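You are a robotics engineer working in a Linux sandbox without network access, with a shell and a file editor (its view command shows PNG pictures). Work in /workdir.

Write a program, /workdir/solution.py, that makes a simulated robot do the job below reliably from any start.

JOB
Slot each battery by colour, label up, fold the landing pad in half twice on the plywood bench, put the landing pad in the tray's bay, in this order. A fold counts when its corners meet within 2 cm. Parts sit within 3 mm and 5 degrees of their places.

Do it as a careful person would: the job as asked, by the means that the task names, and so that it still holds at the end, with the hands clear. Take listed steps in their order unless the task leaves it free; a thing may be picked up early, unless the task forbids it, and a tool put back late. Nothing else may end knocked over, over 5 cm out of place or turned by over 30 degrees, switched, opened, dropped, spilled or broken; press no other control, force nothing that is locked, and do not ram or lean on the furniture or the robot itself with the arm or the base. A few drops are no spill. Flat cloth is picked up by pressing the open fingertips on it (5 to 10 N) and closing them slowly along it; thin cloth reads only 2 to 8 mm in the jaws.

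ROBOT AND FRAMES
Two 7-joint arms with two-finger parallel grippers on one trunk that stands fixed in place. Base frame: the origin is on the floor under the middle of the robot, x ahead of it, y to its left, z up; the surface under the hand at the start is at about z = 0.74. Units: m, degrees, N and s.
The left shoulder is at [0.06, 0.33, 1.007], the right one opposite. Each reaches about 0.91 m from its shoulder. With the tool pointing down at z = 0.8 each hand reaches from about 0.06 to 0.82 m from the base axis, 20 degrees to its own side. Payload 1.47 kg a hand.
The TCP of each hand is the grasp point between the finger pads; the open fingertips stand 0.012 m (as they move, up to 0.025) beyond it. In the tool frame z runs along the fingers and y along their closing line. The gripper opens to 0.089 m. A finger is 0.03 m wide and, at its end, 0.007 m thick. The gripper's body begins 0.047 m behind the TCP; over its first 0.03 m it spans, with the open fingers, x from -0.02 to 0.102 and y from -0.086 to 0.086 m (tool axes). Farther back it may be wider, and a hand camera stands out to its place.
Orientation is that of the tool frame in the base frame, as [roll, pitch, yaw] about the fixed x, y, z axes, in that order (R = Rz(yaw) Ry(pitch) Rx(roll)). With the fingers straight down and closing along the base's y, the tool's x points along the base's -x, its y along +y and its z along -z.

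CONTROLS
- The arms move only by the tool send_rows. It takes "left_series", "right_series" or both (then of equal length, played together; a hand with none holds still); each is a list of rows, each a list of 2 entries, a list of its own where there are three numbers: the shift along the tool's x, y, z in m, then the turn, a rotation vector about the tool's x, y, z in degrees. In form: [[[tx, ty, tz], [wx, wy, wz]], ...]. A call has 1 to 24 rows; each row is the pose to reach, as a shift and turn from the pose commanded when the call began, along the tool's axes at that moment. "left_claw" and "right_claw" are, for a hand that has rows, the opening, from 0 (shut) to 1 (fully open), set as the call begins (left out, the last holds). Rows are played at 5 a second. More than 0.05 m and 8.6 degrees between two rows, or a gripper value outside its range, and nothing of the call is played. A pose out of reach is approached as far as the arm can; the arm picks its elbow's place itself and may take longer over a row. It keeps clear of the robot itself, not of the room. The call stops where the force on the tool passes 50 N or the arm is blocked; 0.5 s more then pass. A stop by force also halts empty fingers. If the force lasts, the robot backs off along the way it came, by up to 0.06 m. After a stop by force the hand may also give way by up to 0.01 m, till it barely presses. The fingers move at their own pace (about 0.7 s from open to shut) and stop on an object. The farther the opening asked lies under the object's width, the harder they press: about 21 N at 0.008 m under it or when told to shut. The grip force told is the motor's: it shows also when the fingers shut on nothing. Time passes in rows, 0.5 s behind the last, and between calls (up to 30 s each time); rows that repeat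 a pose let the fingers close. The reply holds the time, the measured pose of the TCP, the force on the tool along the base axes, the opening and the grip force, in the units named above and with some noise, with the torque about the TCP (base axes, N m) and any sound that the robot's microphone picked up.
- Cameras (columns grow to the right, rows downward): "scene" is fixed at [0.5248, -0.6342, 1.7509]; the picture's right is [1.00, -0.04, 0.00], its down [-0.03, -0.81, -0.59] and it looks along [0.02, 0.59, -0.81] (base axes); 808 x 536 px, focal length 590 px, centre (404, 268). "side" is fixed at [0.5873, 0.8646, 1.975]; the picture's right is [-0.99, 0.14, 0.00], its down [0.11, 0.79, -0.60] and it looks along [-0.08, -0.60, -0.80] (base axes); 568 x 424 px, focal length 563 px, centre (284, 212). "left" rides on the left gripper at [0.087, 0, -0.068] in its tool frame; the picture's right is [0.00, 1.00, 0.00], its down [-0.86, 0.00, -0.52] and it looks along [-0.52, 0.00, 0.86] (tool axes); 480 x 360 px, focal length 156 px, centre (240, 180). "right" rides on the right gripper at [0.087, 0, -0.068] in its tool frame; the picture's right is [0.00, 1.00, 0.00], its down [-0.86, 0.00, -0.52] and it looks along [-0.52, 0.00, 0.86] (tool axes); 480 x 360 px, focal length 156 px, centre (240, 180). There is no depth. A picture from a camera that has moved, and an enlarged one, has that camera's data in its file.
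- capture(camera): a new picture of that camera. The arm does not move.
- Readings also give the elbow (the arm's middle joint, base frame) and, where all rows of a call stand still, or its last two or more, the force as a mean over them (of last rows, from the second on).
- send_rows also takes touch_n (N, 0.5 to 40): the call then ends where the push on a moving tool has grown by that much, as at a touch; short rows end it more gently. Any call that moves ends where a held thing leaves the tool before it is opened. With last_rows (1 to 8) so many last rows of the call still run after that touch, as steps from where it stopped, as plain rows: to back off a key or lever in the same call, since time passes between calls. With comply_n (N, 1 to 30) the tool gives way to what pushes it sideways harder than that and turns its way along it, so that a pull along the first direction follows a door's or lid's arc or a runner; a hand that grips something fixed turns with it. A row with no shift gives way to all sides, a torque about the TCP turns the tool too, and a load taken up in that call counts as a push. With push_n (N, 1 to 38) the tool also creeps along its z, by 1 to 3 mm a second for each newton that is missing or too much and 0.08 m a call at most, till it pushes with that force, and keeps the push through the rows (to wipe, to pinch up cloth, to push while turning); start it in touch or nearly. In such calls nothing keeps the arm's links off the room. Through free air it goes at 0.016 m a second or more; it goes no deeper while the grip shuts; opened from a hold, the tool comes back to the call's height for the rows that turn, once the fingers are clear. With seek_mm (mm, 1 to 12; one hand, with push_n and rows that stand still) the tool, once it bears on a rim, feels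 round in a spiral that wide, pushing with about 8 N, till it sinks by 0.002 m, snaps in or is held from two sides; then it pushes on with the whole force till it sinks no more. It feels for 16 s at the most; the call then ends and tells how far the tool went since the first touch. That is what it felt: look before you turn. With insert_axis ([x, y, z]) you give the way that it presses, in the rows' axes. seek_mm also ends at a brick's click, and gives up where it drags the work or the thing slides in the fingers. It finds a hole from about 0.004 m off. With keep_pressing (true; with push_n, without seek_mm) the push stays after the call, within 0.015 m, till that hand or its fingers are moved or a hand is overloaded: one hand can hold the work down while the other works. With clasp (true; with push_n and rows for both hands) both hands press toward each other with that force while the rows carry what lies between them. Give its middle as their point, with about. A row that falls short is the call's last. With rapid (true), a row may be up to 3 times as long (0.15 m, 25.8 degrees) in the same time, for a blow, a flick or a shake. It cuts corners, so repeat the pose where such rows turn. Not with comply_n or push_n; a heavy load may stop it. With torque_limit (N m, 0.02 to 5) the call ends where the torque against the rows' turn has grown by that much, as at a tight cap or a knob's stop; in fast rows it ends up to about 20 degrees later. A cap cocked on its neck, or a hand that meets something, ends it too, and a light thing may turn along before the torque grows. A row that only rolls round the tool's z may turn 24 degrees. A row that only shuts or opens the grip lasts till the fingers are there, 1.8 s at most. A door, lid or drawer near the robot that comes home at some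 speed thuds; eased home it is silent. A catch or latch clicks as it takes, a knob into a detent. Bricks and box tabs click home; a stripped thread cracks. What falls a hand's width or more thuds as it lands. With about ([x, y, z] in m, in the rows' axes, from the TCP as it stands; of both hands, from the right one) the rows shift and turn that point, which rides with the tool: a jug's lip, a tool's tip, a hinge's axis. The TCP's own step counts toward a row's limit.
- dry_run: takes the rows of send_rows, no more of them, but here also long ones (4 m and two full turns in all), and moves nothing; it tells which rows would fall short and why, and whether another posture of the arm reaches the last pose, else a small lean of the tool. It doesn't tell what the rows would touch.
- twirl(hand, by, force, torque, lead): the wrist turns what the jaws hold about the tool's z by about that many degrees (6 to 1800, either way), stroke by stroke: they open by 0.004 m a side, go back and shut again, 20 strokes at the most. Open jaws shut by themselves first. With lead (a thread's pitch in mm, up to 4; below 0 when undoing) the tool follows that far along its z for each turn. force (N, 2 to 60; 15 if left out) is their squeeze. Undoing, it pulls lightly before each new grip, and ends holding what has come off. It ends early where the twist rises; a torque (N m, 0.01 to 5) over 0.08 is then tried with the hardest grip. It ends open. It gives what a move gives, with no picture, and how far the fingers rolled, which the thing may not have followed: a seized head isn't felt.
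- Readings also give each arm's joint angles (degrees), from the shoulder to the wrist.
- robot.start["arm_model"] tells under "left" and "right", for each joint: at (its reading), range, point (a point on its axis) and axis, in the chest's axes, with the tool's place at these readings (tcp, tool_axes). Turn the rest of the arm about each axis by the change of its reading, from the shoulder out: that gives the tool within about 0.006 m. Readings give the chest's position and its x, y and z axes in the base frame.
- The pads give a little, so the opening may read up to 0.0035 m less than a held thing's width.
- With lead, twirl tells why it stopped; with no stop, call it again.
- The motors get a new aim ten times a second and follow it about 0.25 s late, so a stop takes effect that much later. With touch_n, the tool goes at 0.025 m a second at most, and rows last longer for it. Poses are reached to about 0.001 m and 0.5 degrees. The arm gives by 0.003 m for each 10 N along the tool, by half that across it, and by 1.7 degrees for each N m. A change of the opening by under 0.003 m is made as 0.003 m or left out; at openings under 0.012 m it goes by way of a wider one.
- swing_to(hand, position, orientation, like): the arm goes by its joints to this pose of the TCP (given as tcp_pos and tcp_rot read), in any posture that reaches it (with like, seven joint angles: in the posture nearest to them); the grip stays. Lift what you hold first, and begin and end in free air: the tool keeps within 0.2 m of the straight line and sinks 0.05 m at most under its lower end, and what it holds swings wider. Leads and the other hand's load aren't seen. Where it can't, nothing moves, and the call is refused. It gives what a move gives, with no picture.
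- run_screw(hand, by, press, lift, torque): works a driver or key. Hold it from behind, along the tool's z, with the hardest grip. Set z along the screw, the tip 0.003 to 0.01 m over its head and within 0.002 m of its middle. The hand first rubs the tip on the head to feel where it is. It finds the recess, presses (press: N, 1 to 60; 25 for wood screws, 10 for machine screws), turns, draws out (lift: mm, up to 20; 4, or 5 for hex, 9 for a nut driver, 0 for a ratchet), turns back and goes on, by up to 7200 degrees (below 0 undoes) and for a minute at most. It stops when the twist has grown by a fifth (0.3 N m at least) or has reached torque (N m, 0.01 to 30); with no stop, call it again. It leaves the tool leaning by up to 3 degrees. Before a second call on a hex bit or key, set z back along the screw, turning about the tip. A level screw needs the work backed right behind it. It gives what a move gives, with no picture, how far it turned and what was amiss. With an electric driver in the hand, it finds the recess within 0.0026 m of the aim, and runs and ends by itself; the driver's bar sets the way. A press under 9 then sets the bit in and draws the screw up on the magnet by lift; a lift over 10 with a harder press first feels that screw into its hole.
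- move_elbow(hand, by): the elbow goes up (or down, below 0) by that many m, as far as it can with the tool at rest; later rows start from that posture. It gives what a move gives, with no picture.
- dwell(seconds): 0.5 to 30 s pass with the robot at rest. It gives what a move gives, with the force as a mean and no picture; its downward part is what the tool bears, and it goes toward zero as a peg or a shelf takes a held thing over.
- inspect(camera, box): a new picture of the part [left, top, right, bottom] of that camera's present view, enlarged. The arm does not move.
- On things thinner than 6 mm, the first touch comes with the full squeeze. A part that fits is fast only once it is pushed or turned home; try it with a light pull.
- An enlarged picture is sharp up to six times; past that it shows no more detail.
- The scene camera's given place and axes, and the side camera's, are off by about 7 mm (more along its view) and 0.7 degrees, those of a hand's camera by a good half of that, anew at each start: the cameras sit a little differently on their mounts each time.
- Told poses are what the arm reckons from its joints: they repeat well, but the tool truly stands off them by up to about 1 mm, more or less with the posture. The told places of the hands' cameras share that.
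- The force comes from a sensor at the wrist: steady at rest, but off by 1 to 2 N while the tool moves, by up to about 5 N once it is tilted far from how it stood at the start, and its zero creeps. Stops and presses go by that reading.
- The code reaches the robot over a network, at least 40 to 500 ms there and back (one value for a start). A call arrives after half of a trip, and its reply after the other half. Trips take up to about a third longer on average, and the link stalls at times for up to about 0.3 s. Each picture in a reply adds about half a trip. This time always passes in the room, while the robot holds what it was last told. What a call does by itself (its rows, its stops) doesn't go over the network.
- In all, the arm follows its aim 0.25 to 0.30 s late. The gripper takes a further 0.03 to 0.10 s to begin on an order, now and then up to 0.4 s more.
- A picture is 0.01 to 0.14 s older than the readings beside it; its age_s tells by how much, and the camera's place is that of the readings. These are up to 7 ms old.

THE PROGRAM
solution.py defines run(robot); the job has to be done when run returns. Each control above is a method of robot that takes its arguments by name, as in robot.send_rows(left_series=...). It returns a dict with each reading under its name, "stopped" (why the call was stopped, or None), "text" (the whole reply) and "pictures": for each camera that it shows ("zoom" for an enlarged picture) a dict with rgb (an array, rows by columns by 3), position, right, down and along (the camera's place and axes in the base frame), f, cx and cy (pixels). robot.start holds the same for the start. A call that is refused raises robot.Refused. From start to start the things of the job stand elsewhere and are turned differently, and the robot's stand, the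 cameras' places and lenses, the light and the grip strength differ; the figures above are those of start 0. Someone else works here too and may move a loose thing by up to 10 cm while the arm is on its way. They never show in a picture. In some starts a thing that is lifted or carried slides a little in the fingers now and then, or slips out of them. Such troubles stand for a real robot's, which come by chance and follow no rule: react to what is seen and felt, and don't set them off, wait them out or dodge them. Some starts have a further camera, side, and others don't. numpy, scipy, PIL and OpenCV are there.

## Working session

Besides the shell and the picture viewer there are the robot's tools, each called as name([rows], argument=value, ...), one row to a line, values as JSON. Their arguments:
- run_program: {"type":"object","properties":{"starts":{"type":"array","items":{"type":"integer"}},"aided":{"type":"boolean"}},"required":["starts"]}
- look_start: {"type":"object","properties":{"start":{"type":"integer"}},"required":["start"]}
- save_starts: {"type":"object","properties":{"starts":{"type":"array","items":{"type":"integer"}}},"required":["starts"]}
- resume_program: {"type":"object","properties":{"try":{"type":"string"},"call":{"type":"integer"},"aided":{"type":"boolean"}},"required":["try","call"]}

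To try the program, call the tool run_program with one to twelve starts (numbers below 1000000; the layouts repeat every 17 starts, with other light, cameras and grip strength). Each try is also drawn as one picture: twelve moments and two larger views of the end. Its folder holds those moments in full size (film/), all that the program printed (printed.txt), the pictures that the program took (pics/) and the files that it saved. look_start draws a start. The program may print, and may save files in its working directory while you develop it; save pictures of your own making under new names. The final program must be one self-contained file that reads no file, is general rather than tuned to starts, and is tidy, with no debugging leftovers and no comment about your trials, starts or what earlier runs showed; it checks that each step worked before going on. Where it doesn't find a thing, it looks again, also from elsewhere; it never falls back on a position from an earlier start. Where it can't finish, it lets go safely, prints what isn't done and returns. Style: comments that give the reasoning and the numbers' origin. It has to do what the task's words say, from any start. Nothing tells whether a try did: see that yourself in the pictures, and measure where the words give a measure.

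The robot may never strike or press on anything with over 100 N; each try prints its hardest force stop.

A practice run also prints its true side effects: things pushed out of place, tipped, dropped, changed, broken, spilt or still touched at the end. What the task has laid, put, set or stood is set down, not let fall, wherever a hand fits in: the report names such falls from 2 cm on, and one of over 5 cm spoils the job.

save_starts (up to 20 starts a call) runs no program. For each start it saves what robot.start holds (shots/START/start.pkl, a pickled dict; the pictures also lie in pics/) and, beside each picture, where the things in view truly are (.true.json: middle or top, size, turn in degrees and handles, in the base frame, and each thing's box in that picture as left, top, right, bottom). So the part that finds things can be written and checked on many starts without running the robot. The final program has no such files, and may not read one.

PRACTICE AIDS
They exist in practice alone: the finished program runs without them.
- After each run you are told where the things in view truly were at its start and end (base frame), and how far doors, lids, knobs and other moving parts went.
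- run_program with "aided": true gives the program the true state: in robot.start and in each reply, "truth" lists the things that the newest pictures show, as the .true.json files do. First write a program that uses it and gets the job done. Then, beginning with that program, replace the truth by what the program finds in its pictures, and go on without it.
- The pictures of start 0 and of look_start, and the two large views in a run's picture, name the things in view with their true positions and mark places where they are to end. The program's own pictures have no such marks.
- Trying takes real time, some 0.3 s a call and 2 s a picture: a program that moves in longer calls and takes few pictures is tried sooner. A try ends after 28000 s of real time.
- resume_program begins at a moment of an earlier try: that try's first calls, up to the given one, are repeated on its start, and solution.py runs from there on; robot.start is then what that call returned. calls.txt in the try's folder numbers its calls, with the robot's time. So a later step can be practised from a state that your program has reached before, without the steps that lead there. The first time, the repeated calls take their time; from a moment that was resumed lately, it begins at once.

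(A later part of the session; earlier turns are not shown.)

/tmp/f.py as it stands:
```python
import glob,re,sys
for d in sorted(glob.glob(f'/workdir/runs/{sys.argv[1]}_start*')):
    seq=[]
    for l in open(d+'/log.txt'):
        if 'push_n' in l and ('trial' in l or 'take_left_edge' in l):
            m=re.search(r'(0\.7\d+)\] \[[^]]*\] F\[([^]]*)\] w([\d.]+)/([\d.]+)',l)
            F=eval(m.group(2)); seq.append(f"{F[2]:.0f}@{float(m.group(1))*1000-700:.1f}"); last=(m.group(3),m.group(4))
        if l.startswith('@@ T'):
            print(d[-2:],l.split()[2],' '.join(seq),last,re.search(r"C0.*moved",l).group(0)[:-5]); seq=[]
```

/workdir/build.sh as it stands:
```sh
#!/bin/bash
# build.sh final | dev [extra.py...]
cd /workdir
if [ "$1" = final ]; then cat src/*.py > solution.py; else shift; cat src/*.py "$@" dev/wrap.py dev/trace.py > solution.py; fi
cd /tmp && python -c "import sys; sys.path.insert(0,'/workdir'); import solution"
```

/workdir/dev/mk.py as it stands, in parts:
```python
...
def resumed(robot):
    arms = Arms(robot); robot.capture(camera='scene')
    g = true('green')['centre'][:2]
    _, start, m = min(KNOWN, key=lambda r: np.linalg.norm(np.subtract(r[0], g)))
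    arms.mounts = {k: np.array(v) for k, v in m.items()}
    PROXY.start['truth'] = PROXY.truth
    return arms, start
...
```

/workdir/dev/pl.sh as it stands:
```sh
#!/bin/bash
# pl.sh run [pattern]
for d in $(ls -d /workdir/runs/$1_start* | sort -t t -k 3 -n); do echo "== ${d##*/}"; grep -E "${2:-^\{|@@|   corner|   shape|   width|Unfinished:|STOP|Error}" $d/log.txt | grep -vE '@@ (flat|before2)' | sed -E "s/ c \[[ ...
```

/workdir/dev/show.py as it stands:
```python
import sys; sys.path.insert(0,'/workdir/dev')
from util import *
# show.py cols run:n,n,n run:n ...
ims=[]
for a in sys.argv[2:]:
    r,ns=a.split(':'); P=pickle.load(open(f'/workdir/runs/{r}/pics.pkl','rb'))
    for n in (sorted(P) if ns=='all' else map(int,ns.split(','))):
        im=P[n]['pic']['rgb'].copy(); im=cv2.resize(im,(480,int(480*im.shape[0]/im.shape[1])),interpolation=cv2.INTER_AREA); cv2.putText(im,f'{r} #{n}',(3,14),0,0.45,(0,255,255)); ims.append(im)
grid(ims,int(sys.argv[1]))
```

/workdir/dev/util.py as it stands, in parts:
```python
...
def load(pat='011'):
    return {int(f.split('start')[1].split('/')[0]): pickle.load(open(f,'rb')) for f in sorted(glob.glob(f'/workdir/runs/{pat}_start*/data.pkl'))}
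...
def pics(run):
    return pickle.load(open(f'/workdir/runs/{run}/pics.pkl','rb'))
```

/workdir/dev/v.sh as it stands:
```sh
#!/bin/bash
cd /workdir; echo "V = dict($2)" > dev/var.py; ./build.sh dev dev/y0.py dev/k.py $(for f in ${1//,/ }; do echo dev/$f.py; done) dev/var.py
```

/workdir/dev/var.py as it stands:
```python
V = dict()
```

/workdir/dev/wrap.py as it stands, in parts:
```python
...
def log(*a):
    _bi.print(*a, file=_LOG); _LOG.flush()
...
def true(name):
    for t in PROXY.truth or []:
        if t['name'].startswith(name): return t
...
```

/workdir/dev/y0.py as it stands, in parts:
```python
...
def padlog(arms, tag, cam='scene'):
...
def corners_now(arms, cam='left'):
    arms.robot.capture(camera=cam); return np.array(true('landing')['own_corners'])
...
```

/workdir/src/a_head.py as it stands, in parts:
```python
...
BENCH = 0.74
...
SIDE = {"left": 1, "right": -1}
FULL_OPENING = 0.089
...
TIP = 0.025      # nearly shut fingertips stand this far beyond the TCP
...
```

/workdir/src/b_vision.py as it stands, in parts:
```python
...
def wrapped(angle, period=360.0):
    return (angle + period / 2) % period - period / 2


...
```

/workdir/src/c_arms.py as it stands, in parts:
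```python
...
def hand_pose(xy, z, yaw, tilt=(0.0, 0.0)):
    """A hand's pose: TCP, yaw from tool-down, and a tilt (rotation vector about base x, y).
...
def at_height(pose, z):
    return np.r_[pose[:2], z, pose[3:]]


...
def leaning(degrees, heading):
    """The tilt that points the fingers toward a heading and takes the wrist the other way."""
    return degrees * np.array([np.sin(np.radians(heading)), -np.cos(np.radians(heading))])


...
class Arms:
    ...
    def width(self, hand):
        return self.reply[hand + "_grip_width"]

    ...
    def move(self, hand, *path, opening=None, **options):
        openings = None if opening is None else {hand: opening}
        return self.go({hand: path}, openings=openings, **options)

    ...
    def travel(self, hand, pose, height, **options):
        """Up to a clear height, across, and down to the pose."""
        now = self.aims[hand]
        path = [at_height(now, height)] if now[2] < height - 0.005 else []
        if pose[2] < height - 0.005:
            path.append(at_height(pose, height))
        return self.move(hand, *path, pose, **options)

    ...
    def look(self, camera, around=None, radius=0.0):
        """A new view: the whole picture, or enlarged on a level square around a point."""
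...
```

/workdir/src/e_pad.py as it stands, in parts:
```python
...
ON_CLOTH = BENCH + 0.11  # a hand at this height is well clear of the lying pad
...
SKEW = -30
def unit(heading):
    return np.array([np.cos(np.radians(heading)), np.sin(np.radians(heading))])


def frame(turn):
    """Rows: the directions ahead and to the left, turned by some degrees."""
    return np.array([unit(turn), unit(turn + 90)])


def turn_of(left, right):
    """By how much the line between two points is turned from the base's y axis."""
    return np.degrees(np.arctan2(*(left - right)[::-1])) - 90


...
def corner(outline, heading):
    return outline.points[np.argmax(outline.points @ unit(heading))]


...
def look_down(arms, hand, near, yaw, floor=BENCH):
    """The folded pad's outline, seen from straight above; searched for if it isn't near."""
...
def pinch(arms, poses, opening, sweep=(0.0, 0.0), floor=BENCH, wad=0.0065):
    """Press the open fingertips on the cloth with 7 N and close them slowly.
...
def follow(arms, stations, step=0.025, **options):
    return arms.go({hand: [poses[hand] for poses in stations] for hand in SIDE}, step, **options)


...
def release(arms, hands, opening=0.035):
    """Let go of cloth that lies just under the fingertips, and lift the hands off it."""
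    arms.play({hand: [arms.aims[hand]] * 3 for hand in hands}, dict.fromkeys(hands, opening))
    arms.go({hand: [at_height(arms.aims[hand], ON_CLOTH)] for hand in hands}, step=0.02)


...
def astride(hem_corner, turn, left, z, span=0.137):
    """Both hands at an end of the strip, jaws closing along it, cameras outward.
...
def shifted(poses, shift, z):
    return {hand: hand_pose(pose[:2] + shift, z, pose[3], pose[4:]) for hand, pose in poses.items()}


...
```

```bash
cd /workdir && W=200 dev/pl.sh 037
```

```text
== 037_start18
@@ hem [0.3395 0.095 ]
   width 0.004 0.002
   corners [array([0.4303,0.2282]),array([ 0.2668,-0.0583])] 330 -29.7 err [ 0. -3.] [4. 1.] z 0.741 0.741
@@ fold_toward_robot C1-C2 [7,0,1] C0-C3 [2,2,0] C3-C2 [14,335,0] C2 [252,-53,741] pairs 7 3 open 0.5
   shape [0.4088 0.0456] [0.1674 0.3464] -31.5 0.979 True
   width 0.0036 0.0052
   width left_behind False
@@ take_left_end C1-C2 [7,0,1] C0-C3 [-3,1,7] C3-C2 [9,286,43] C2 [260,-45,741] pairs 7 8 open 0.45
@@ before_pat C1 [0,1,0] C0 [6,36,7] C3 [11,35,4] C2 [257,-40,741] MAX 37 open 0.25 top 0.762
#63 86.1  [pat<fold_to_right<pad_only] {touch_n: 3} l: [0.277,-0.0393,0.7671] [-180.0,-0.1,150.1] F[-0.2,-0.4,1.5] w0.0/21.0 STOP row 6 (left hand): the force on the tool changed by as much as w 
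@@ pat C1 [-1,1,0] C0 [8,45,4] C3 [13,46,4] C2 [257,-40,741] MAX 48 open 0.25 top 0.762
   shape [ 0.3698 -0.0298] [0.1759 0.1608] -37.9 0.959 True
   width 0.006
   width 0.0075
@@ before_pat C1 [-15,7,0] C0 [-17,-7,8] C3 [-3,10,14] C2 [651,-492,745] MAX 23 open 0.21 top 0.787
#116 159.6  [pat<stow_pad<pad_only] {touch_n: 3} r: [0.6482,-0.4847,0.7713] [-179.8,0.0,-0.1] F[-0.6,-0.2,1.3] w0.0/18.4 STOP row 6 (right hand): the force on the tool changed by as much as  
@@ pat C1 [-15,7,0] C0 [-17,-7,9] C3 [-3,9,13] C2 [651,-492,745] MAX 22 open 0.21 top 0.787
== 037_start21
@@ hem [0.3355 0.095 ]
   width 0.0039 0.0035
   corners [array([0.4273,0.2297]),array([ 0.2623,-0.0568])] 331 -29.9 err [ 1. -3.] [4. 0.] z 0.741 0.741
@@ fold_toward_robot C1-C2 [0,4,0] C0-C3 [3,3,1] C3-C2 [8,336,0] C2 [251,-54,741] pairs 4 4 open 0.51
   shape [0.4048 0.0449] [0.1667 0.3519] -31.0 0.974 True
   width 0.0051 0.0043
   width left_behind False
@@ take_left_end C1-C2 [-4,7,0] C0-C3 [-4,1,1] C3-C2 [0,285,45] C2 [263,-46,741] pairs 8 4 open 0.44
@@ before_pat C1 [-6,7,0] C0 [3,-17,10] C3 [10,9,17] C2 [261,-44,741] MAX 28 open 0.28 top 0.76
#63 83.7  [pat<fold_to_right<pad_only] {touch_n: 3} l: [0.2802,-0.0424,0.7679] [-180.0,0.2,150.2] F[0.6,-0.5,1.5] w0.0/20.8 STOP row 6 (left hand): the force on the tool changed by as much as w 
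@@ pat C1 [-7,8,0] C0 [2,-15,10] C3 [10,10,15] C2 [261,-45,741] MAX 27 open 0.28 top 0.76
   shape [ 0.3691 -0.0303] [0.1759 0.1784] -32.1 0.963 True
   width 0.007
@@ before_pat C1 [-14,7,0] C0 [-4,-17,9] C3 [6,10,18] C2 [636,-514,745] MAX 30 open 0.26 top 0.778
#103 146.5  [pat<stow_pad<pad_only] {touch_n: 3} r: [0.6465,-0.5184,0.7705] [-179.9,-0.1,0.2] F[-0.1,-0.2,0.7] w0.0/21.2 STOP row 6 (right hand): the force on the tool changed by as much as  
@@ pat C1 [-15,7,0] C0 [-4,-19,6] C3 [6,9,18] C2 [636,-514,745] MAX 32 open 0.26 top 0.778
== 037_start22
@@ hem [0.3355 0.095 ]
   width 0.0029 0.0029
   corners [array([0.3958,0.1577]),array([ 0.2743,-0.0418])] 234 -31.3 err [-92. -42.] [2. 0.] z 0.741 0.741
   corners [array([0.4783,0.1997]),array([ 0.2803,-0.0433])] 313 -39.2 err [-12.  -6.] [3. 1.] z 0.741 0.741
   corners [array([0.4033,0.1547]),array([ 0.2803,-0.0448])] 234 -31.7 err [-89. -50.] [1. 0.] z 0.741 0.741
   corners [array([0.4093,0.1562]),array([ 0.2803,-0.0433])] 238 -32.9 err [-84. -48.] [1. 2.] z 0.741 0.741
@@ fold_toward_robot C1-C2 [19,-26,1] C0-C3 [-39,-21,7] C3-C2 [87,325,0] C2 [240,-37,741] pairs 32 45 open 0.52
   shape [0.4046 0.0283] [0.1789 0.3559] -38.8 0.963 False
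<run_path>.Unfinished: the landing pad doesnt lie as it should after the first fold
== 037_start23
@@ hem [0.3355 0.095 ]
   width 0.0024 0.0048
   corners [array([0.4243,0.2267]),array([ 0.2623,-0.0598])] 329 -29.5 err [ 1. -3.] [4. 1.] z 0.741 0.741
@@ fold_toward_robot C1-C2 [5,4,4] C0-C3 [1,2,5] C3-C2 [9,335,0] C2 [249,-56,741] pairs 7 5 open 0.51
   shape [0.4027 0.0426] [0.1669 0.3483] -30.6 0.97 True
   width 0.0085 0.0031
   width left_behind True
   shape [0.4114 0.0513] [0.1714 0.3417] -30.1 0.97 True
   width 0.0031 0.0048
   width left_behind False
@@ take_left_end C1-C2 [-1,8,3] C0-C3 [-10,2,10] C3-C2 [16,283,48] C2 [260,-36,741] pairs 9 15 open 0.43
@@ before_pat C1 [-4,8,2] C0 [1,56,5] C3 [11,47,4] C2 [260,-33,741] MAX 56 open 0.24 top 0.773
#91 135.6  [pat<fold_to_right<pad_only] {touch_n: 3} l: [0.2767,-0.0288,0.7678] [-179.9,0.1,149.9] F[0.1,-0.6,2.0] w0.0/21.0 STOP row 6 (left hand): the force on the tool changed by as much as w 
@@ pat C1 [-5,7,0] C0 [0,56,6] C3 [10,47,4] C2 [260,-33,741] MAX 56 open 0.24 top 0.773
   shape [ 0.3662 -0.0154] [0.1736 0.1543] -38.1 0.958 True
   width 0.0099
   width 0.0065
@@ before_pat C1 [1,3,1] C0 [15,-44,8] C3 [25,-10,15] C2 [646,-506,745] MAX 50 open 0.26 top 0.782
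#151 229.8  [pat<stow_pad<pad_only] {touch_n: 3} r: [0.6721,-0.5325,0.7698] [-179.9,0.0,0.0] F[0.1,0.1,0.7] w0.0/20.4 STOP row 6 (right hand): the force on the tool changed by as much as  
@@ pat C1 [1,3,1] C0 [14,-45,5] C3 [25,-9,15] C2 [646,-506,745] MAX 50 open 0.27 top 0.782
== 037_start26
@@ hem [0.3395 0.095 ]
   width 0.004 0.0024
   corners [array([0.4288,0.2282]),array([ 0.2653,-0.0583])] 330 -29.7 err [ 1. -2.] [4. 3.] z 0.741 0.741
@@ fold_toward_robot C1-C2 [3,2,1] C0-C3 [2,0,0] C3-C2 [8,337,0] C2 [253,-58,741] pairs 3 2 open 0.51
   shape [0.4078 0.0427] [0.1674 0.3504] -31.0 0.97 True
   width 0.0044 0.0052
   width left_behind False
@@ take_left_end C1-C2 [3,3,1] C0-C3 [-9,0,-2] C3-C2 [5,292,49] C2 [262,-52,741] pairs 4 10 open 0.45
@@ before_pat C1 [-5,3,0] C0 [4,53,9] C3 [13,56,4] C2 [262,-50,741] MAX 57 open 0.25 top 0.779
#63 93.0  [pat<fold_to_right<pad_only] {touch_n: 3} l: [0.2801,-0.0455,0.7669] [179.8,-0.1,149.9] F[0.4,0.0,0.8] w0.0/14.4 STOP row 6 (left hand): the force on the tool changed by as much as w 
@@ pat C1 [-5,4,0] C0 [4,54,8] C3 [11,58,4] C2 [261,-51,741] MAX 60 open 0.25 top 0.777
   shape [ 0.3711 -0.0243] [0.1761 0.1623] -31.8 0.962 True
   width 0.0068
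   width 0.0068
@@ before_pat C1 [-14,-3,0] C0 [-11,-20,8] C3 [0,0,15] C2 [649,-435,745] MAX 24 open 0.22 top 0.784
#120 183.0  [pat<stow_pad<pad_only] {touch_n: 3} r: [0.6526,-0.4393,0.7721] [179.9,0.2,0.0] F[-0.5,0.1,0.7] w0.0/19.2 STOP row 6 (right hand): the force on the tool changed by as much as  
@@ pat C1 [-14,-4,0] C0 [-11,-20,9] C3 [-1,-1,11] C2 [649,-435,745] MAX 25 open 0.22 top 0.783
== 037_start27
@@ hem [0.3355 0.095 ]
   width 0.0031 0.0024
   corners [array([0.4243,0.2297]),array([ 0.2608,-0.0568])] 330 -29.7 err [ 0. -3.] [3. 0.] z 0.741 0.741
@@ fold_toward_robot C1-C2 [-2,3,0] C0-C3 [2,2,2] C3-C2 [9,335,0] C2 [250,-54,741] pairs 3 4 open 0.51
   shape [0.4045 0.045 ] [0.1672 0.3493] -31.1 0.97 True
   width 0.0037 0.0024
   width left_behind False
@@ take_left_end C1-C2 [-2,3,0] C0-C3 [-6,1,5] C3-C2 [3,288,46] C2 [259,-47,741] pairs 4 8 open 0.45
@@ before_pat C1 [-4,3,0] C0 [1,-19,11] C3 [8,4,18] C2 [258,-47,741] MAX 26 open 0.28 top 0.759
#65 91.0  [pat<fold_to_right<pad_only] {touch_n: 3} l: [0.2755,-0.0424,0.7679] [-179.9,-0.1,149.9] F[-0.1,0.0,1.7] w0.0/22.7 STOP row 6 (left hand): the force on the tool changed by as much as w 
@@ pat C1 [-4,2,0] C0 [0,-21,9] C3 [8,2,17] C2 [258,-47,741] MAX 25 open 0.28 top 0.758
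   shape [ 0.3635 -0.0315] [0.1734 0.1797] -29.7 0.958 True
   width 0.0065
@@ before_pat C1 [-11,2,0] C0 [-7,-14,13] C3 [2,10,18] C2 [639,-464,745] MAX 26 open 0.25 top 0.778
#99 145.8  [pat<stow_pad<pad_only] {touch_n: 3} r: [0.6448,-0.4668,0.7703] [179.8,0.1,0.0] F[0.0,-0.2,1.2] w0.0/22.6 STOP row 6 (right hand): the force on the tool changed by as much as  
@@ pat C1 [-11,2,0] C0 [-6,-17,9] C3 [0,8,17] C2 [639,-464,745] MAX 27 open 0.25 top 0.778
== 037_start31
@@ hem [0.3355 0.095 ]
   width 0.0052 0.0036
   corners [array([0.4273,0.2282]),array([ 0.2608,-0.0583])] 331 -30.2 err [ 0. -4.] [4. 1.] z 0.741 0.741
@@ fold_toward_robot C1-C2 [4,3,1] C0-C3 [3,2,1] C3-C2 [13,338,0] C2 [246,-55,741] pairs 5 3 open 0.51
   shape [0.4036 0.0446] [0.1692 0.346 ] -32.0 0.975 True
   width 0.0032 0.0028
   width left_behind False
@@ take_left_end C1-C2 [1,8,1] C0-C3 [-5,1,7] C3-C2 [9,287,46] C2 [257,-46,741] pairs 8 9 open 0.44
@@ before_pat C1 [-5,7,0] C0 [0,-17,14] C3 [7,6,17] C2 [257,-46,741] MAX 29 open 0.27 top 0.761
#63 91.1  [pat<fold_to_right<pad_only] {touch_n: 3} l: [0.2745,-0.0419,0.7679] [-179.9,-0.1,149.9] F[0.0,0.9,1.7] w0.0/17.3 STOP row 6 (left hand): the force on the tool changed by as much as w 
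@@ pat C1 [-5,7,0] C0 [1,-20,13] C3 [7,4,15] C2 [256,-50,741] MAX 31 open 0.27 top 0.761
   shape [ 0.3622 -0.0307] [0.174  0.1813] -27.4 0.952 True
   width 0.0112
   width 0.0036
   width 0.0088
   width 0.0036
   width 0.0048
@@ before_pat C1 [-10,14,0] C0 [-9,41,17] C3 [-3,89,16] C2 [638,-488,745] MAX 90 open 0.27 top 0.793
#175 250.9  [pat<stow_pad<pad_only] {touch_n: 3} r: [0.6541,-0.4745,0.77] [-179.9,0.0,0.0] F[-0.3,-0.1,1.3] w0.0/17.2 STOP row 6 (right hand): the force on the tool changed by as much as  
@@ pat C1 [-10,14,0] C0 [-9,42,17] C3 [-3,89,16] C2 [638,-488,745] MAX 90 open 0.27 top 0.793
== 037_start33
@@ hem [0.3355 0.095 ]
   width 0.0038 0.0024
   corners [array([0.4633,0.2282]),array([ 0.2788,-0.0448])] 329 -34.1 err [-1. -4.] [ 4. -1.] z 0.741 0.741
@@ fold_toward_robot C1-C2 [-7,8,1] C0-C3 [-10,-1,11] C3-C2 [28,334,0] C2 [273,-43,741] pairs 10 15 open 0.51
   shape [0.4283 0.0505] [0.1718 0.3469] -34.7 0.966 True
   width 0.0035 0.0088
   width left_behind False
@@ take_left_end C1-C2 [-9,10,1] C0-C3 [-15,2,7] C3-C2 [17,283,45] C2 [287,-40,741] pairs 13 17 open 0.44
@@ before_pat C1 [-11,10,0] C0 [-11,2,15] C3 [11,26,16] C2 [286,-40,741] MAX 33 open 0.26 top 0.769
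#69 89.8  [pat<fold_to_right<pad_only] {touch_n: 3} l: [0.3015,-0.0242,0.7679] [-179.9,0.1,150.1] F[0.0,-0.3,1.6] w0.0/17.0 STOP row 6 (left hand): the force on the tool changed by as much as w 
@@ pat C1 [-14,9,0] C0 [-13,0,14] C3 [9,26,14] C2 [287,-41,741] MAX 34 open 0.26 top 0.769
   shape [ 0.3929 -0.0126] [0.1743 0.171 ] -33.7 0.968 True
   width 0.0077
   width 0.0046
@@ before_pat C1 [-10,28,0] C0 [-24,10,15] C3 [-9,46,18] C2 [658,-529,745] MAX 50 open 0.25 top 0.782
#120 160.7  [pat<stow_pad<pad_only] {touch_n: 3} r: [0.6448,-0.5087,0.7711] [179.8,0.0,0.0] F[0.3,-0.2,0.7] w0.0/18.0 STOP row 6 (right hand): the force on the tool changed by as much as  
@@ pat C1 [-11,27,0] C0 [-25,5,8] C3 [-11,46,18] C2 [659,-529,745] MAX 51 open 0.25 top 0.782
```

```bash
cd /workdir && ls runs | tail -12 && W=220 dev/pl.sh 036; ls runs/037_start21 runs/037_start21/film; python - <<'EOF'
import pickle
P=pickle.load(open('/workdir/runs/037_start21/pics.pkl','rb'))
for n,p in P.items(): print(n,p['cam'],p['where'])
print([t for t in P[max(P)]['truth'] if t['name'].startswith('landing')])
EOF
```

```text
033_start18
034_start18
035_start18
036_start18
037_start18
037_start21
037_start22
037_start23
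037_start26
037_start27
037_start31
037_start33
== 036_start18
@@ start C1 [6,4,5] C0 [10,336,1] C3 [10,335,0] hand [34,318,108] ref [252,-51,741] open 0.51 max 336
   corners [array([-0.,-1.]),array([-8.,-1.])]
   width 0.0036 0.004
@@ lifted C1 [6,4,5] C0 [-6,298,46] C3 [2,298,41] hand [16,298,66] ref [262,-46,741] open 0.46 max 302
@@ mid C1 [6,4,5] C0 [-9,168,112] C3 [-1,167,107] hand [13,167,132] ref [262,-46,741] open 0.31 max 202
@@ down C1 [3,-1,5] C0 [-12,27,19] C3 [-3,26,14] hand [10,26,39] ref [262,-46,741] open 0.25 max 35
@@ open C1 [2,-1,2] C0 [-9,18,24] C3 [-2,19,19] hand [10,27,39] ref [262,-46,741] open 0.25 max 31
@@ up C1 [2,-1,0] C0 [-12,-21,10] C3 [-3,-1,17] hand [10,26,107] ref [262,-46,741] open 0.28 max 26
runs/037_start21:
calls.txt
film
film.png
log.txt
pics
pics.pkl
printed.txt
solution.py

runs/037_start21/film:
00_0s.png
01_12s.png
02_23s.png
03_42s.png
04_58s.png
05_69s.png
06_80s.png
07_85s.png
08_106s.png
09_128s.png
10_142s.png
11_152s.png
1 scene resumed<quick<pad_only
5 right look<hem_place<hem_place<pad_only
8 left look<near_corners<take_near_corners<fold_toward_robot<pad_only
10 left look<corner_near<take_near_corners<fold_toward_robot<pad_only
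11 left look<corner_near<take_near_corners<fold_toward_robot<pad_only
12 right look<corner_near<take_near_corners<fold_toward_robot<pad_only
13 right look<corner_near<take_near_corners<fold_toward_robot<pad_only
26 left look<fold_toward_robot<pad_only
27 right look<fold_toward_robot<pad_only
32 scene padlog<pad_only
35 left look<look_down<take_left_end<fold_to_right<pad_only
38 left look<corner_near<take_left_end<fold_to_right<pad_only
39 left look<corner_near<take_left_end<fold_to_right<pad_only
40 right look<corner_near<take_left_end<fold_to_right<pad_only
41 right look<corner_near<take_left_end<fold_to_right<pad_only
50 left look<left_behind<left_behind<take_left_end<fold_to_right<pad_only
51 left look<left_behind<left_behind<take_left_end<fold_to_right<pad_only
52 scene padlog<fold_to_right<pad_only
54 left look<corner_near<fold_to_right<pad_only
55 left look<corner_near<fold_to_right<pad_only
61 scene padlog<fold_to_right<pad_only
65 scene padlog<fold_to_right<pad_only
68 right look<refind_tray<stow_pad<pad_only
69 right look<refind_tray<stow_pad<pad_only
71 right look<look_down<take_spine<lay_in_bay<stow_pad<pad_only
73 right look<take_spine<lay_in_bay<stow_pad<pad_only
74 right look<take_spine<lay_in_bay<stow_pad<pad_only
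97 right look<refind_tray<stow_pad<pad_only
98 right look<refind_tray<stow_pad<pad_only
100 right look<look_down<stow_pad<pad_only
101 scene padlog<stow_pad<pad_only
105 scene padlog<stow_pad<pad_only
[{'name': 'landing pad', 'centre': [0.709, -0.437, 0.75], 'corners': [[0.631, -0.353, 0.758], [0.632, -0.533, 0.751], [0.798, -0.516, 0.749], [0.78, -0.353, 0.747]], 'top_z': 0.778, 'own_corners': [[0.632, -0.533, 0.751], [0.621, -0.507, 0.745], [0.636, -0.514, 0.745], [0.642, -0.505, 0.763]], 'lies_open': 0.26}]
```

```bash
cd /workdir && cat dev/zs.sh; dev/zs.sh 036 3
```

```text
#!/bin/bash
# zs.sh run cols: show all enlarged pictures of a run
cd /workdir; d=$(ls -d runs/$1*); d=${d##*/}
python dev/show.py ${2:-4} $d:$(grep inspect runs/$d/log.txt | grep -E "${3:-.}" | sed -E 's/#([0-9]+).*/\1/' | paste -sd,)
```

View /tmp/a.png

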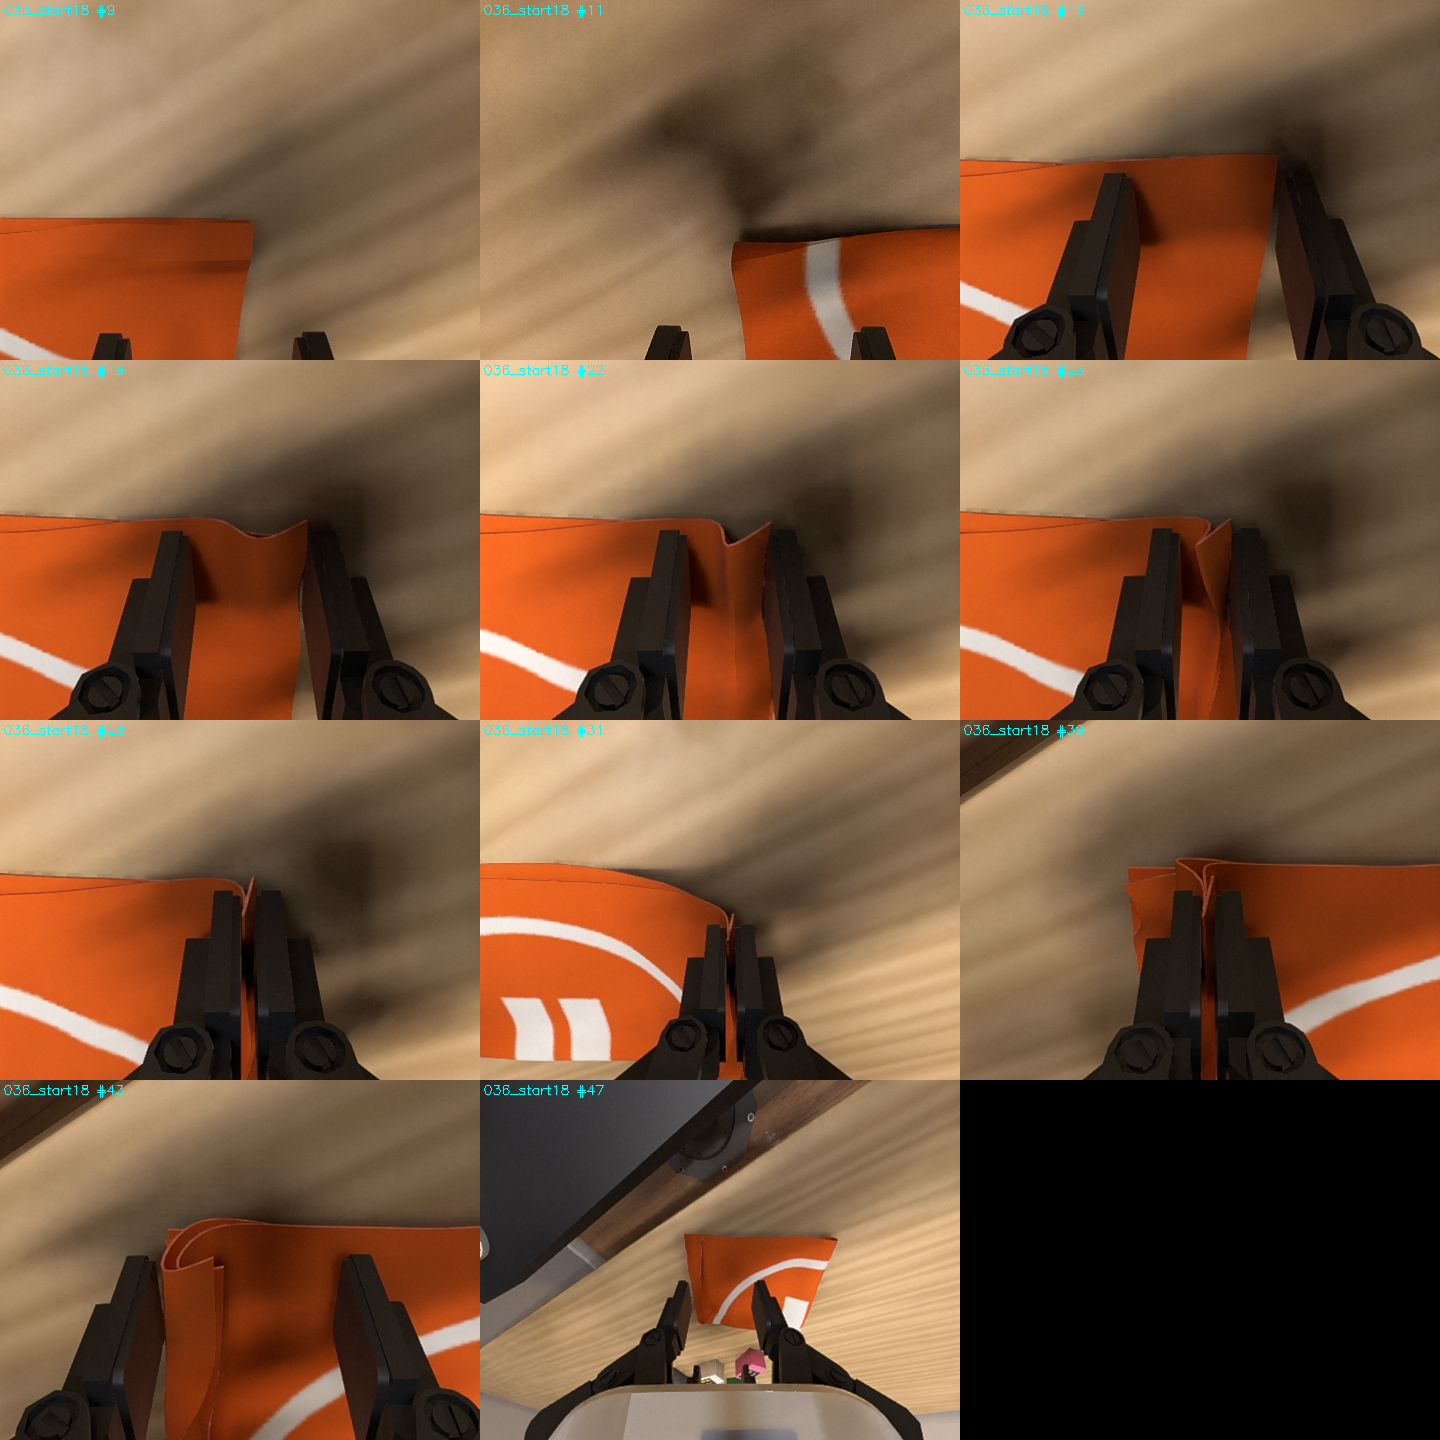

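```bash
cd /workdir && sed -n '58,66p' runs/037_start21/calls.txt | cut -c1-150; cat > dev/z2.py <<'EOF'
def side_view(arms, xy, hand='left', r=0.04):
    """look at a point on the hem from the robot's side, at a low angle"""
    d, n = frame(SKEW)
    pose = hand_pose(xy - 0.02 * d, 0.80, SKEW, leaning(32, SKEW))
    arms.travel(hand, pose, 0.84, opening=FULL_OPENING)
    arms.look(hand, np.r_[xy, 0.748], r)
def DEV(robot):
    arms, start = resumed(robot)
    C = corners_now(arms); d, n = frame(SKEW)
    side_view(arms, C[2, :2] + 0.015 * n, r=0.035)
    arms.look('left', np.r_[C[2, :2] + 0.085 * n, 0.748], 0.09)
    arms.look('left', np.r_[C[2, :2] + 0.15 * n, 0.748], 0.035)
    padlog(arms, 'seen')
    # iron outward
    pose = hand_pose(C[2, :2] + 0.014 * d + 0.06 * n, BENCH + TIP + 0.008, SKEW)
    arms.travel('left', at_height(pose, 0.8), 0.84, opening=0); arms.move('left', pose, step=0.01)
    arms.move('left', pose + np.r_[-0.09 * n, np.zeros(4)], step=0.008)
    padlog(arms, 'ironed')
    side_view(arms, C[2, :2] + 0.015 * n, r=0.035)
    arms.look('left', np.r_[C[2, :2] + 0.085 * n, 0.748], 0.09)
    arms.look('left', np.r_[C[2, :2] + 0.15 * n, 0.748], 0.035)
    padlog(arms, 'seen')
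EOF
dev/v.sh z2 ""
```

```text
58 76.4 s send_rows
59 77.9 s send_rows
60 79.8 s send_rows
61 79.8 s capture
62 81.5 s send_rows
63 83.7 s send_rows
64 84.9 s send_rows
65 85.0 s capture
66 89.7 s send_rows
```

resume_program(try="037_start21", call=61, aided=true)

```text
start 21: the program ran to its end; ended at 92 s after 22 calls; force stops 0; side effects: none; picture: runs/038_start21/film.png
truly, at the start (base frame, m): green flight pack middle [0.646, -0.225, 0.756], turned -112.0 degrees; pink flight pack middle [0.568, -0.121, 0.756], turned -112.0 degrees; white flight pack middle [0.572, -0.218, 0.756], turned -120.0 degrees; blue flight pack middle [0.651, -0.054, 0.756], turned -75.0 degrees; landing pad middle [0.671, 0.148, 0.741], its own corners [[0.517, 0.318, 0.741], [0.507, -0.009, 0.741], [0.837, -0.014, 0.741], [0.73, 0.169, 0.741]], 88% lying open; plywood bench top [0.625, -0.325, 0.74], turned -90.0 degrees; tray's bay top [0.714, -0.45, 0.744], turned -90.0 degrees; grey field tray middle [0.67, -0.45, 0.758], turned -90.0 degrees
truly, at the end (base frame, m): green flight pack middle [0.646, -0.225, 0.756], turned -112.0 degrees; pink flight pack middle [0.568, -0.121, 0.756], turned -112.0 degrees; white flight pack middle [0.572, -0.218, 0.756], turned -120.0 degrees; blue flight pack middle [0.651, -0.054, 0.756], turned -75.0 degrees; landing pad middle [0.37, -0.025, 0.744], its own corners [[0.254, -0.06, 0.75], [0.259, -0.035, 0.741], [0.261, -0.044, 0.741], [0.268, -0.055, 0.755]], 28% lying open; plywood bench top [0.625, -0.325, 0.74], turned -90.0 degrees; tray's bay top [0.714, -0.45, 0.744], turned -90.0 degrees; grey field tray middle [0.67, -0.45, 0.758], turned -90.0 degrees
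```

```bash
cd /workdir && W=220 dev/pl.sh 038; dev/zs.sh 038 3
```

```text
== 038_start21
@@ seen C1 [-6,7,0] C0 [3,-17,10] C3 [10,9,17] C2 [261,-44,741] MAX 28 open 0.28 top 0.76
@@ ironed C1 [-6,7,0] C0 [2,-17,9] C3 [12,-6,14] C2 [261,-44,741] MAX 27 open 0.28 top 0.76
@@ seen C1 [-6,7,0] C0 [2,-17,9] C3 [12,-6,14] C2 [261,-44,741] MAX 27 open 0.28 top 0.76
```

View /tmp/a.png

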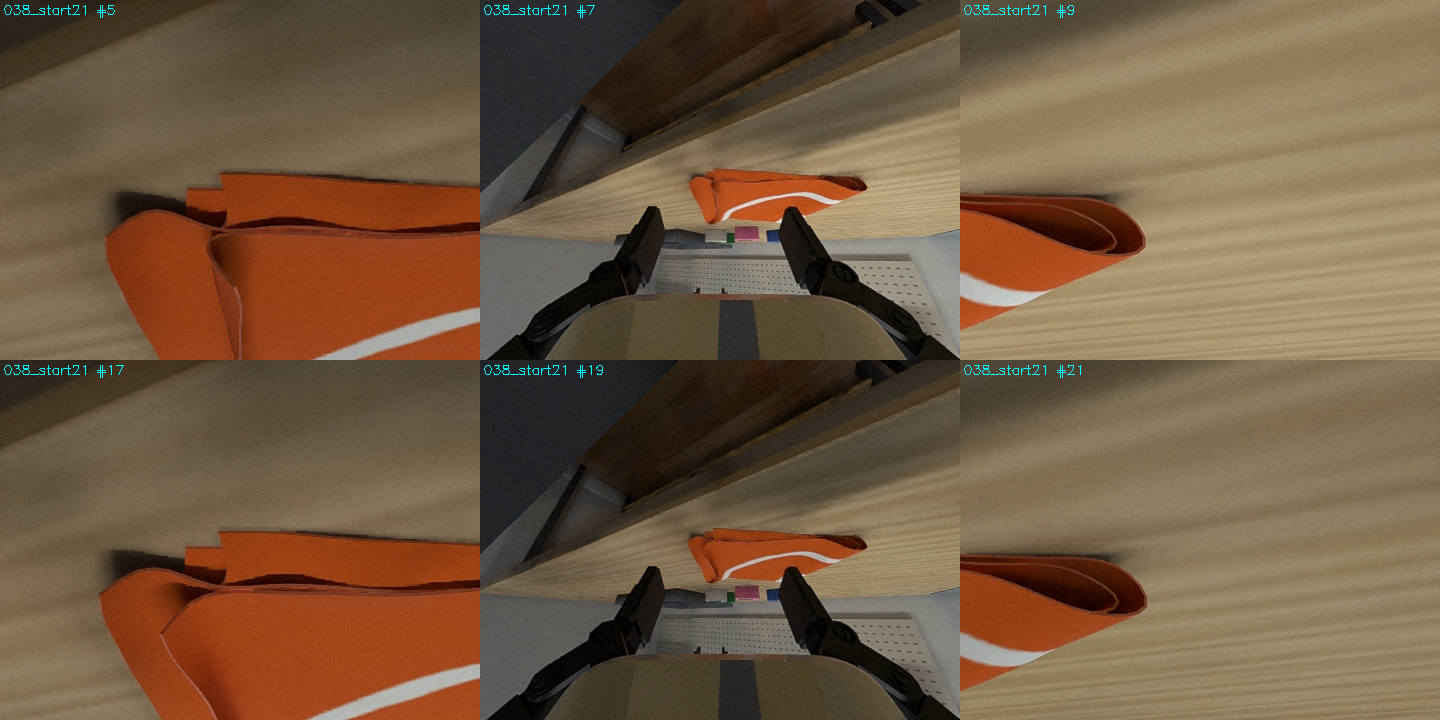

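```bash
cd /workdir && for s in 18 26 33; do echo == $s; grep -E "take_spine" runs/037_start$s/log.txt | sed -E 's/<lay_in_bay<stow_pad<pad_only//; s/, /,/g' | cut -c1-190 | head -19; done
```

```text
== 18
#70 100.2  [look_down<take_spine<lay_in_bay<stow_pad] {'right_claw': 1.0} r: [0.3465,-0.0162,1.0012] [179.8,0.0,0.0] F[-0.3,-0.2,-0.1] w0.0888/0.1  
#71 capture {'camera': 'right'} [look<look_down<take_spine]
#72 102.3  [take_spine] {'right_claw': 0.73} r: [0.3974,0.0184,0.82] [-179.9,-0.3,-37.6] F[-0.7,0.5,0.2] w0.0647/0.1  
#73 capture {'camera': 'right'} [look<take_spine]
#74 inspect {'camera': 'right','box': [82,0,386,228]} [look<take_spine]
#75 103.6  [take_spine] {} r: [0.3984,0.0184,0.7991] [-179.8,0.2,-37.8] F[-0.6,-0.1,0.1] w0.0647/0.1  
#76 104.6  [pinch<pinch<take_spine] {'right_claw': 0.73} r: [0.3987,0.0189,0.7639] [-179.9,0.2,-37.8] F[-0.4,-0.4,0.4] w0.0647/0.0  
#77 105.8  [press<pinch<pinch<take_spine] {'push_n': 7,'right_claw': 0.73} r: [0.3994,0.0196,0.7616] [179.9,0.1,-37.7] F[-1.4,-1.6,7.4] w0.066/2.5  
#78 107.1  [press<pinch<pinch<take_spine] {'push_n': 7,'right_claw': 0.62} r: [0.3966,0.0154,0.7632] [179.8,0.0,-37.7] F[-1.2,-0.1,5.7] w0.0556/1.6  
#79 108.4  [press<pinch<pinch<take_spine] {'push_n': 7,'right_claw': 0.5} r: [0.3933,0.0118,0.7646] [-179.9,-0.2,-38.0] F[-1.4,-0.6,7.7] w0.0445/1.4  
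#80 109.7  [press<pinch<pinch<take_spine] {'push_n': 7,'right_claw': 0.39} r: [0.3905,0.0082,0.7651] [-179.6,-0.2,-38.0] F[-0.2,0.5,5.7] w0.0356/0.9  
#81 111.0  [press<pinch<pinch<take_spine] {'push_n': 7,'right_claw': 0.27} r: [0.3869,0.0037,0.7656] [-179.7,-0.1,-37.9] F[0.2,1.1,6.2] w0.0252/1.0  
#82 112.3  [press<pinch<pinch<take_spine] {'push_n': 7,'right_claw': 0.16} r: [0.3843,0.0004,0.7666] [-179.8,-0.2,-37.7] F[0.5,1.2,8.1] w0.0137/2.0  
#83 113.5  [press<pinch<pinch<take_spine] {'push_n': 7,'right_claw': 0.0} r: [0.3799,-0.0059,0.767] [-179.8,0.1,-38.1] F[0.9,1.2,6.4] w0.006/8.5  
#84 114.7  [take_spine] {} r: [0.375,-0.0116,0.798] [-179.8,0.1,-38.1] F[-0.4,-0.1,-0.1] w0.0032/26.3  
#85 115.9  [take_spine] {} r: [0.3783,-0.0073,0.7687] [-179.8,0.0,-38.2] F[-0.3,-1.2,3.6] w0.0032/26.0  
#86 117.8  [take_spine] {'right_claw': 0.34} r: [0.4181,0.0433,0.7675] [179.9,0.2,-37.9] F[-0.6,-0.2,0.5] w0.0304/0.2  
#87 120.0  [look_down<take_spine<lay_in_bay<stow_pad] {'right_claw': 1.0} r: [0.3417,-0.0296,0.9994] [-179.9,0.0,0.0] F[-0.4,-0.2,0.1] w0.0888/0.1  
#88 capture {'camera': 'right'} [look<look_down<take_spine]
== 26
#70 108.5  [look_down<take_spine<lay_in_bay<stow_pad] {'right_claw': 1.0} r: [0.3503,-0.0209,1.0015] [179.9,0.2,0.0] F[-0.2,-0.3,-0.1] w0.0888/0.1  
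#71 capture {'camera': 'right'} [look<look_down<take_spine]
#72 110.9  [take_spine] {'right_claw': 0.73} r: [0.3938,0.0265,0.819] [179.8,0.1,-31.5] F[0.0,-0.1,0.0] w0.0648/0.0  
#73 capture {'camera': 'right'} [look<take_spine]
#74 inspect {'camera': 'right','box': [95,12,374,221]} [look<take_spine]
#75 112.6  [take_spine] {} r: [0.3936,0.027,0.7989] [179.9,0.1,-31.5] F[-0.1,0.1,-0.2] w0.0648/0.1  
#76 113.8  [pinch<pinch<take_spine] {'right_claw': 0.73} r: [0.3938,0.0268,0.7639] [179.8,0.1,-31.6] F[-0.3,0.3,-0.1] w0.0648/0.1  
#77 115.1  [press<pinch<pinch<take_spine] {'push_n': 7,'right_claw': 0.73} r: [0.3948,0.0275,0.7622] [179.5,0.1,-31.6] F[-2.1,-1.2,7.7] w0.066/2.7  
#78 116.7  [press<pinch<pinch<take_spine] {'push_n': 7,'right_claw': 0.62} r: [0.3925,0.0234,0.7648] [179.6,0.0,-31.6] F[-1.4,-0.3,8.2] w0.054/1.8  
#79 117.6  [press<pinch<pinch<take_spine] {'push_n': 7,'right_claw': 0.5} r: [0.3903,0.019,0.7655] [-179.8,-0.2,-31.7] F[0.3,0.0,5.6] w0.0448/1.2  
#80 119.1  [press<pinch<pinch<take_spine] {'push_n': 7,'right_claw': 0.39} r: [0.3872,0.014,0.7657] [-180.0,-0.1,-31.8] F[0.0,-0.7,5.9] w0.034/1.0  
#81 120.7  [press<pinch<pinch<take_spine] {'push_n': 7,'right_claw': 0.27} r: [0.3852,0.0116,0.7669] [-179.7,-0.2,-31.9] F[1.1,1.3,5.8] w0.0248/1.2  
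#82 121.6  [press<pinch<pinch<take_spine] {'push_n': 7,'right_claw': 0.16} r: [0.3831,0.0077,0.7672] [-179.5,0.1,-32.0] F[1.2,1.8,8.0] w0.0148/1.9  
#83 123.0  [press<pinch<pinch<take_spine] {'push_n': 7,'right_claw': 0.0} r: [0.379,0.0007,0.768] [-179.7,-0.2,-31.9] F[1.4,1.9,7.3] w0.01/22.7  
#84 124.2  [press<pinch<pinch<take_spine] {'push_n': 3,'right_claw': 0.16} r: [0.3778,-0.0005,0.768] [-179.8,0.0,-31.9] F[1.3,0.0,5.4] w0.014/0.0  
#85 125.7  [press<pinch<pinch<take_spine] {'push_n': 3,'right_claw': 0.0} r: [0.3771,-0.0015,0.7681] [-179.7,0.0,-31.9] F[0.7,0.6,3.2] w0.0092/24.2  
#86 127.1  [press<pinch<pinch<take_spine] {'push_n': 3,'right_claw': 0.16} r: [0.3772,-0.0006,0.7684] [179.8,-0.1,-31.9] F[0.3,0.8,3.4] w0.014/0.0  
#87 128.9  [press<pinch<pinch<take_spine] {'push_n': 3,'right_claw': 0.0} r: [0.3769,-0.0016,0.7688] [179.6,0.1,-31.9] F[0.3,0.2,2.6] w0.0068/17.7  
#88 130.8  [take_spine] {} r: [0.3737,-0.0063,0.8015] [179.6,0.1,-31.9] F[-0.3,0.2,-0.4] w0.0032/24.0  
== 33
#76 103.8  [look_down<take_spine<lay_in_bay<stow_pad] {'right_claw': 1.0} r: [0.3725,-0.0064,1.0013] [179.8,-0.2,-0.1] F[-0.1,-0.2,0.2] w0.0889/0.0  
#77 capture {'camera': 'right'} [look<look_down<take_spine]
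#78 105.8  [take_spine] {'right_claw': 0.73} r: [0.4195,0.04,0.8195] [-179.9,-0.1,-33.8] F[0.2,-0.1,0.6] w0.0648/0.0  
#79 capture {'camera': 'right'} [look<take_spine]
#80 inspect {'camera': 'right','box': [103,24,367,221]} [look<take_spine]
#81 106.8  [take_spine] {} r: [0.4194,0.0395,0.8001] [-179.8,-0.2,-33.8] F[0.4,0.3,0.0] w0.0648/0.0  
#82 107.8  [pinch<pinch<take_spine] {'right_claw': 0.73} r: [0.4194,0.0396,0.7646] [-179.8,-0.2,-33.7] F[0.2,0.3,0.1] w0.0648/0.1  
#83 109.0  [press<pinch<pinch<take_spine] {'push_n': 7,'right_claw': 0.73} r: [0.4197,0.04,0.762] [179.9,-0.2,-33.7] F[0.0,-1.0,7.1] w0.0661/2.1  
#84 110.3  [press<pinch<pinch<take_spine] {'push_n': 7,'right_claw': 0.62} r: [0.4175,0.0359,0.7644] [179.7,0.0,-33.7] F[-0.7,-0.3,7.9] w0.0532/2.1  
#85 111.6  [press<pinch<pinch<take_spine] {'push_n': 7,'right_claw': 0.5} r: [0.4144,0.0316,0.7653] [-179.9,0.0,-33.7] F[-0.1,-0.8,7.8] w0.0444/1.3  
#86 112.4  [press<pinch<pinch<take_spine] {'push_n': 7,'right_claw': 0.39} r: [0.4118,0.0271,0.7655] [-179.9,-0.1,-33.7] F[0.7,0.1,4.2] w0.0347/0.4  
#87 113.3  [press<pinch<pinch<take_spine] {'push_n': 7,'right_claw': 0.27} r: [0.4089,0.0234,0.7659] [-179.8,-0.2,-33.7] F[0.6,0.6,5.0] w0.0241/0.2  
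#88 114.1  [press<pinch<pinch<take_spine] {'push_n': 7,'right_claw': 0.16} r: [0.4068,0.02,0.7669] [-179.5,-0.2,-33.7] F[1.4,1.8,7.7] w0.015/2.4  
#89 115.3  [press<pinch<pinch<take_spine] {'push_n': 7,'right_claw': 0.0} r: [0.4031,0.0146,0.7688] [-179.3,0.1,-33.6] F[1.4,1.9,9.4] w0.0077/20.5  
#90 117.2  [take_spine] {} r: [0.3977,0.0074,0.798] [179.9,0.2,-33.7] F[0.3,0.1,-0.1] w0.0032/22.3  
#91 118.2  [take_spine] {} r: [0.4026,0.0136,0.7738] [-179.7,-0.1,-33.7] F[0.8,-1.3,4.4] w0.0032/22.0  
#92 120.2  [take_spine] {'right_claw': 0.34} r: [0.4376,0.0663,0.7707] [-179.8,0.0,-33.7] F[0.0,-0.2,0.0] w0.0304/0.1  
#93 122.3  [look_down<take_spine<lay_in_bay<stow_pad] {'right_claw': 1.0} r: [0.3652,-0.0122,1.0018] [-179.8,-0.1,-0.4] F[0.1,-0.2,-0.1] w0.0889/0.0  
#94 capture {'camera': 'right'} [look<look_down<take_spine]
```

```bash
cd /workdir && cat > dev/z3.py <<'EOF'
def side_view(arms, xy, hand='left', r=0.04):
    d, n = frame(SKEW)
    pose = hand_pose(xy - 0.02 * d, 0.80, SKEW, leaning(32, SKEW))
    arms.travel(hand, pose, 0.84, opening=FULL_OPENING)
    arms.look(hand, np.r_[xy, 0.748], r)
def zoom(arms, hand='left', r=0.045):
    p = arms.pose(hand); return arms.look(hand, np.r_[p[:2], p[2] - 0.015], r)
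def mid_fold(arms, near):
    global TILT2
    TILT2 = 0
    arms.travel("right", hand_pose(near + 0.22 * unit(SKEW - 30), 0.9, SKEW - 180), ON_CLOTH)
    strip = look_down(arms, "left", near, SKEW)
    turn = SKEW + wrapped(strip.turn - SKEW, 90); x, y = frame(turn)
    cs = [corner(strip, turn + a) for a in (135, -135, 45, -45)]
    hem, crease = (cs[0] + cs[1]) / 2, (cs[2] + cs[3]) / 2
    C = np.array(true('landing')['own_corners'])
    log('   corners mid err', (1000 * frame(turn) @ (hem - C[:, :2].mean(axis=0))).round(1), 'crease', (1000 * frame(turn) @ (crease - hem)).round(1), round(turn, 1))
    turn = turn_of(cs[0], cs[1]); x, y = frame(turn)
    w = V.get('w', 0.04)
    poses = astride(hem, turn, 0, 0.8, V.get('span', 0.134))
    arms.move("left", at_height(poses["left"], 0.83), opening=w)
    arms.move("right", at_height(poses["right"], 0.86), opening=w)
    follow(arms, [poses])
    pinch(arms, poses, w, wad=V.get('wad', 0.0085))
    if V.get('film'): zoom(arms); zoom(arms, 'right')
    padlog(arms, 'pinched')
    st = lambda b, z: shifted(poses, b * y, z)
    follow(arms, [st(0, 0.81)], 0.015)
    if V.get('film'): zoom(arms, r=0.07); zoom(arms, 'right', r=0.07)
    log('   width', arms.width('left'), arms.width('right'))
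    touch = BENCH + TIP + 0.147
    follow(arms, [st(0, touch), st(-0.04, touch + 0.025), st(-0.15, touch + 0.025)], 0.02)
    padlog(arms, 'hanging')
    follow(arms, [st(-0.08, touch - 0.015), st(0, 0.8), st(0.02, 0.782)], 0.02)
    padlog(arms, 'down')
    if V.get('film'): zoom(arms)
    release(arms, SIDE)
    C = padlog(arms, 'released')
    arms.travel("right", hand_pose(near + 0.22 * unit(SKEW - 30), 0.9, SKEW - 180), ON_CLOTH)
    return C
def DEV(robot):
    arms, start = resumed(robot)
    C = corners_now(arms); d, n = frame(SKEW)
    C = mid_fold(arms, C[:, :2].mean(axis=0) + 0.0825 * d)
    side_view(arms, C[2, :2] + 0.015 * n, r=0.035)
    arms.look('left', np.r_[C[2, :2] + 0.085 * n, 0.748], 0.09)
    arms.look('left', np.r_[C[2, :2] + 0.15 * n, 0.748], 0.035)
    padlog(arms, 'seen')
EOF
dev/v.sh z3 "film=1"
```

```text
(no output)
```

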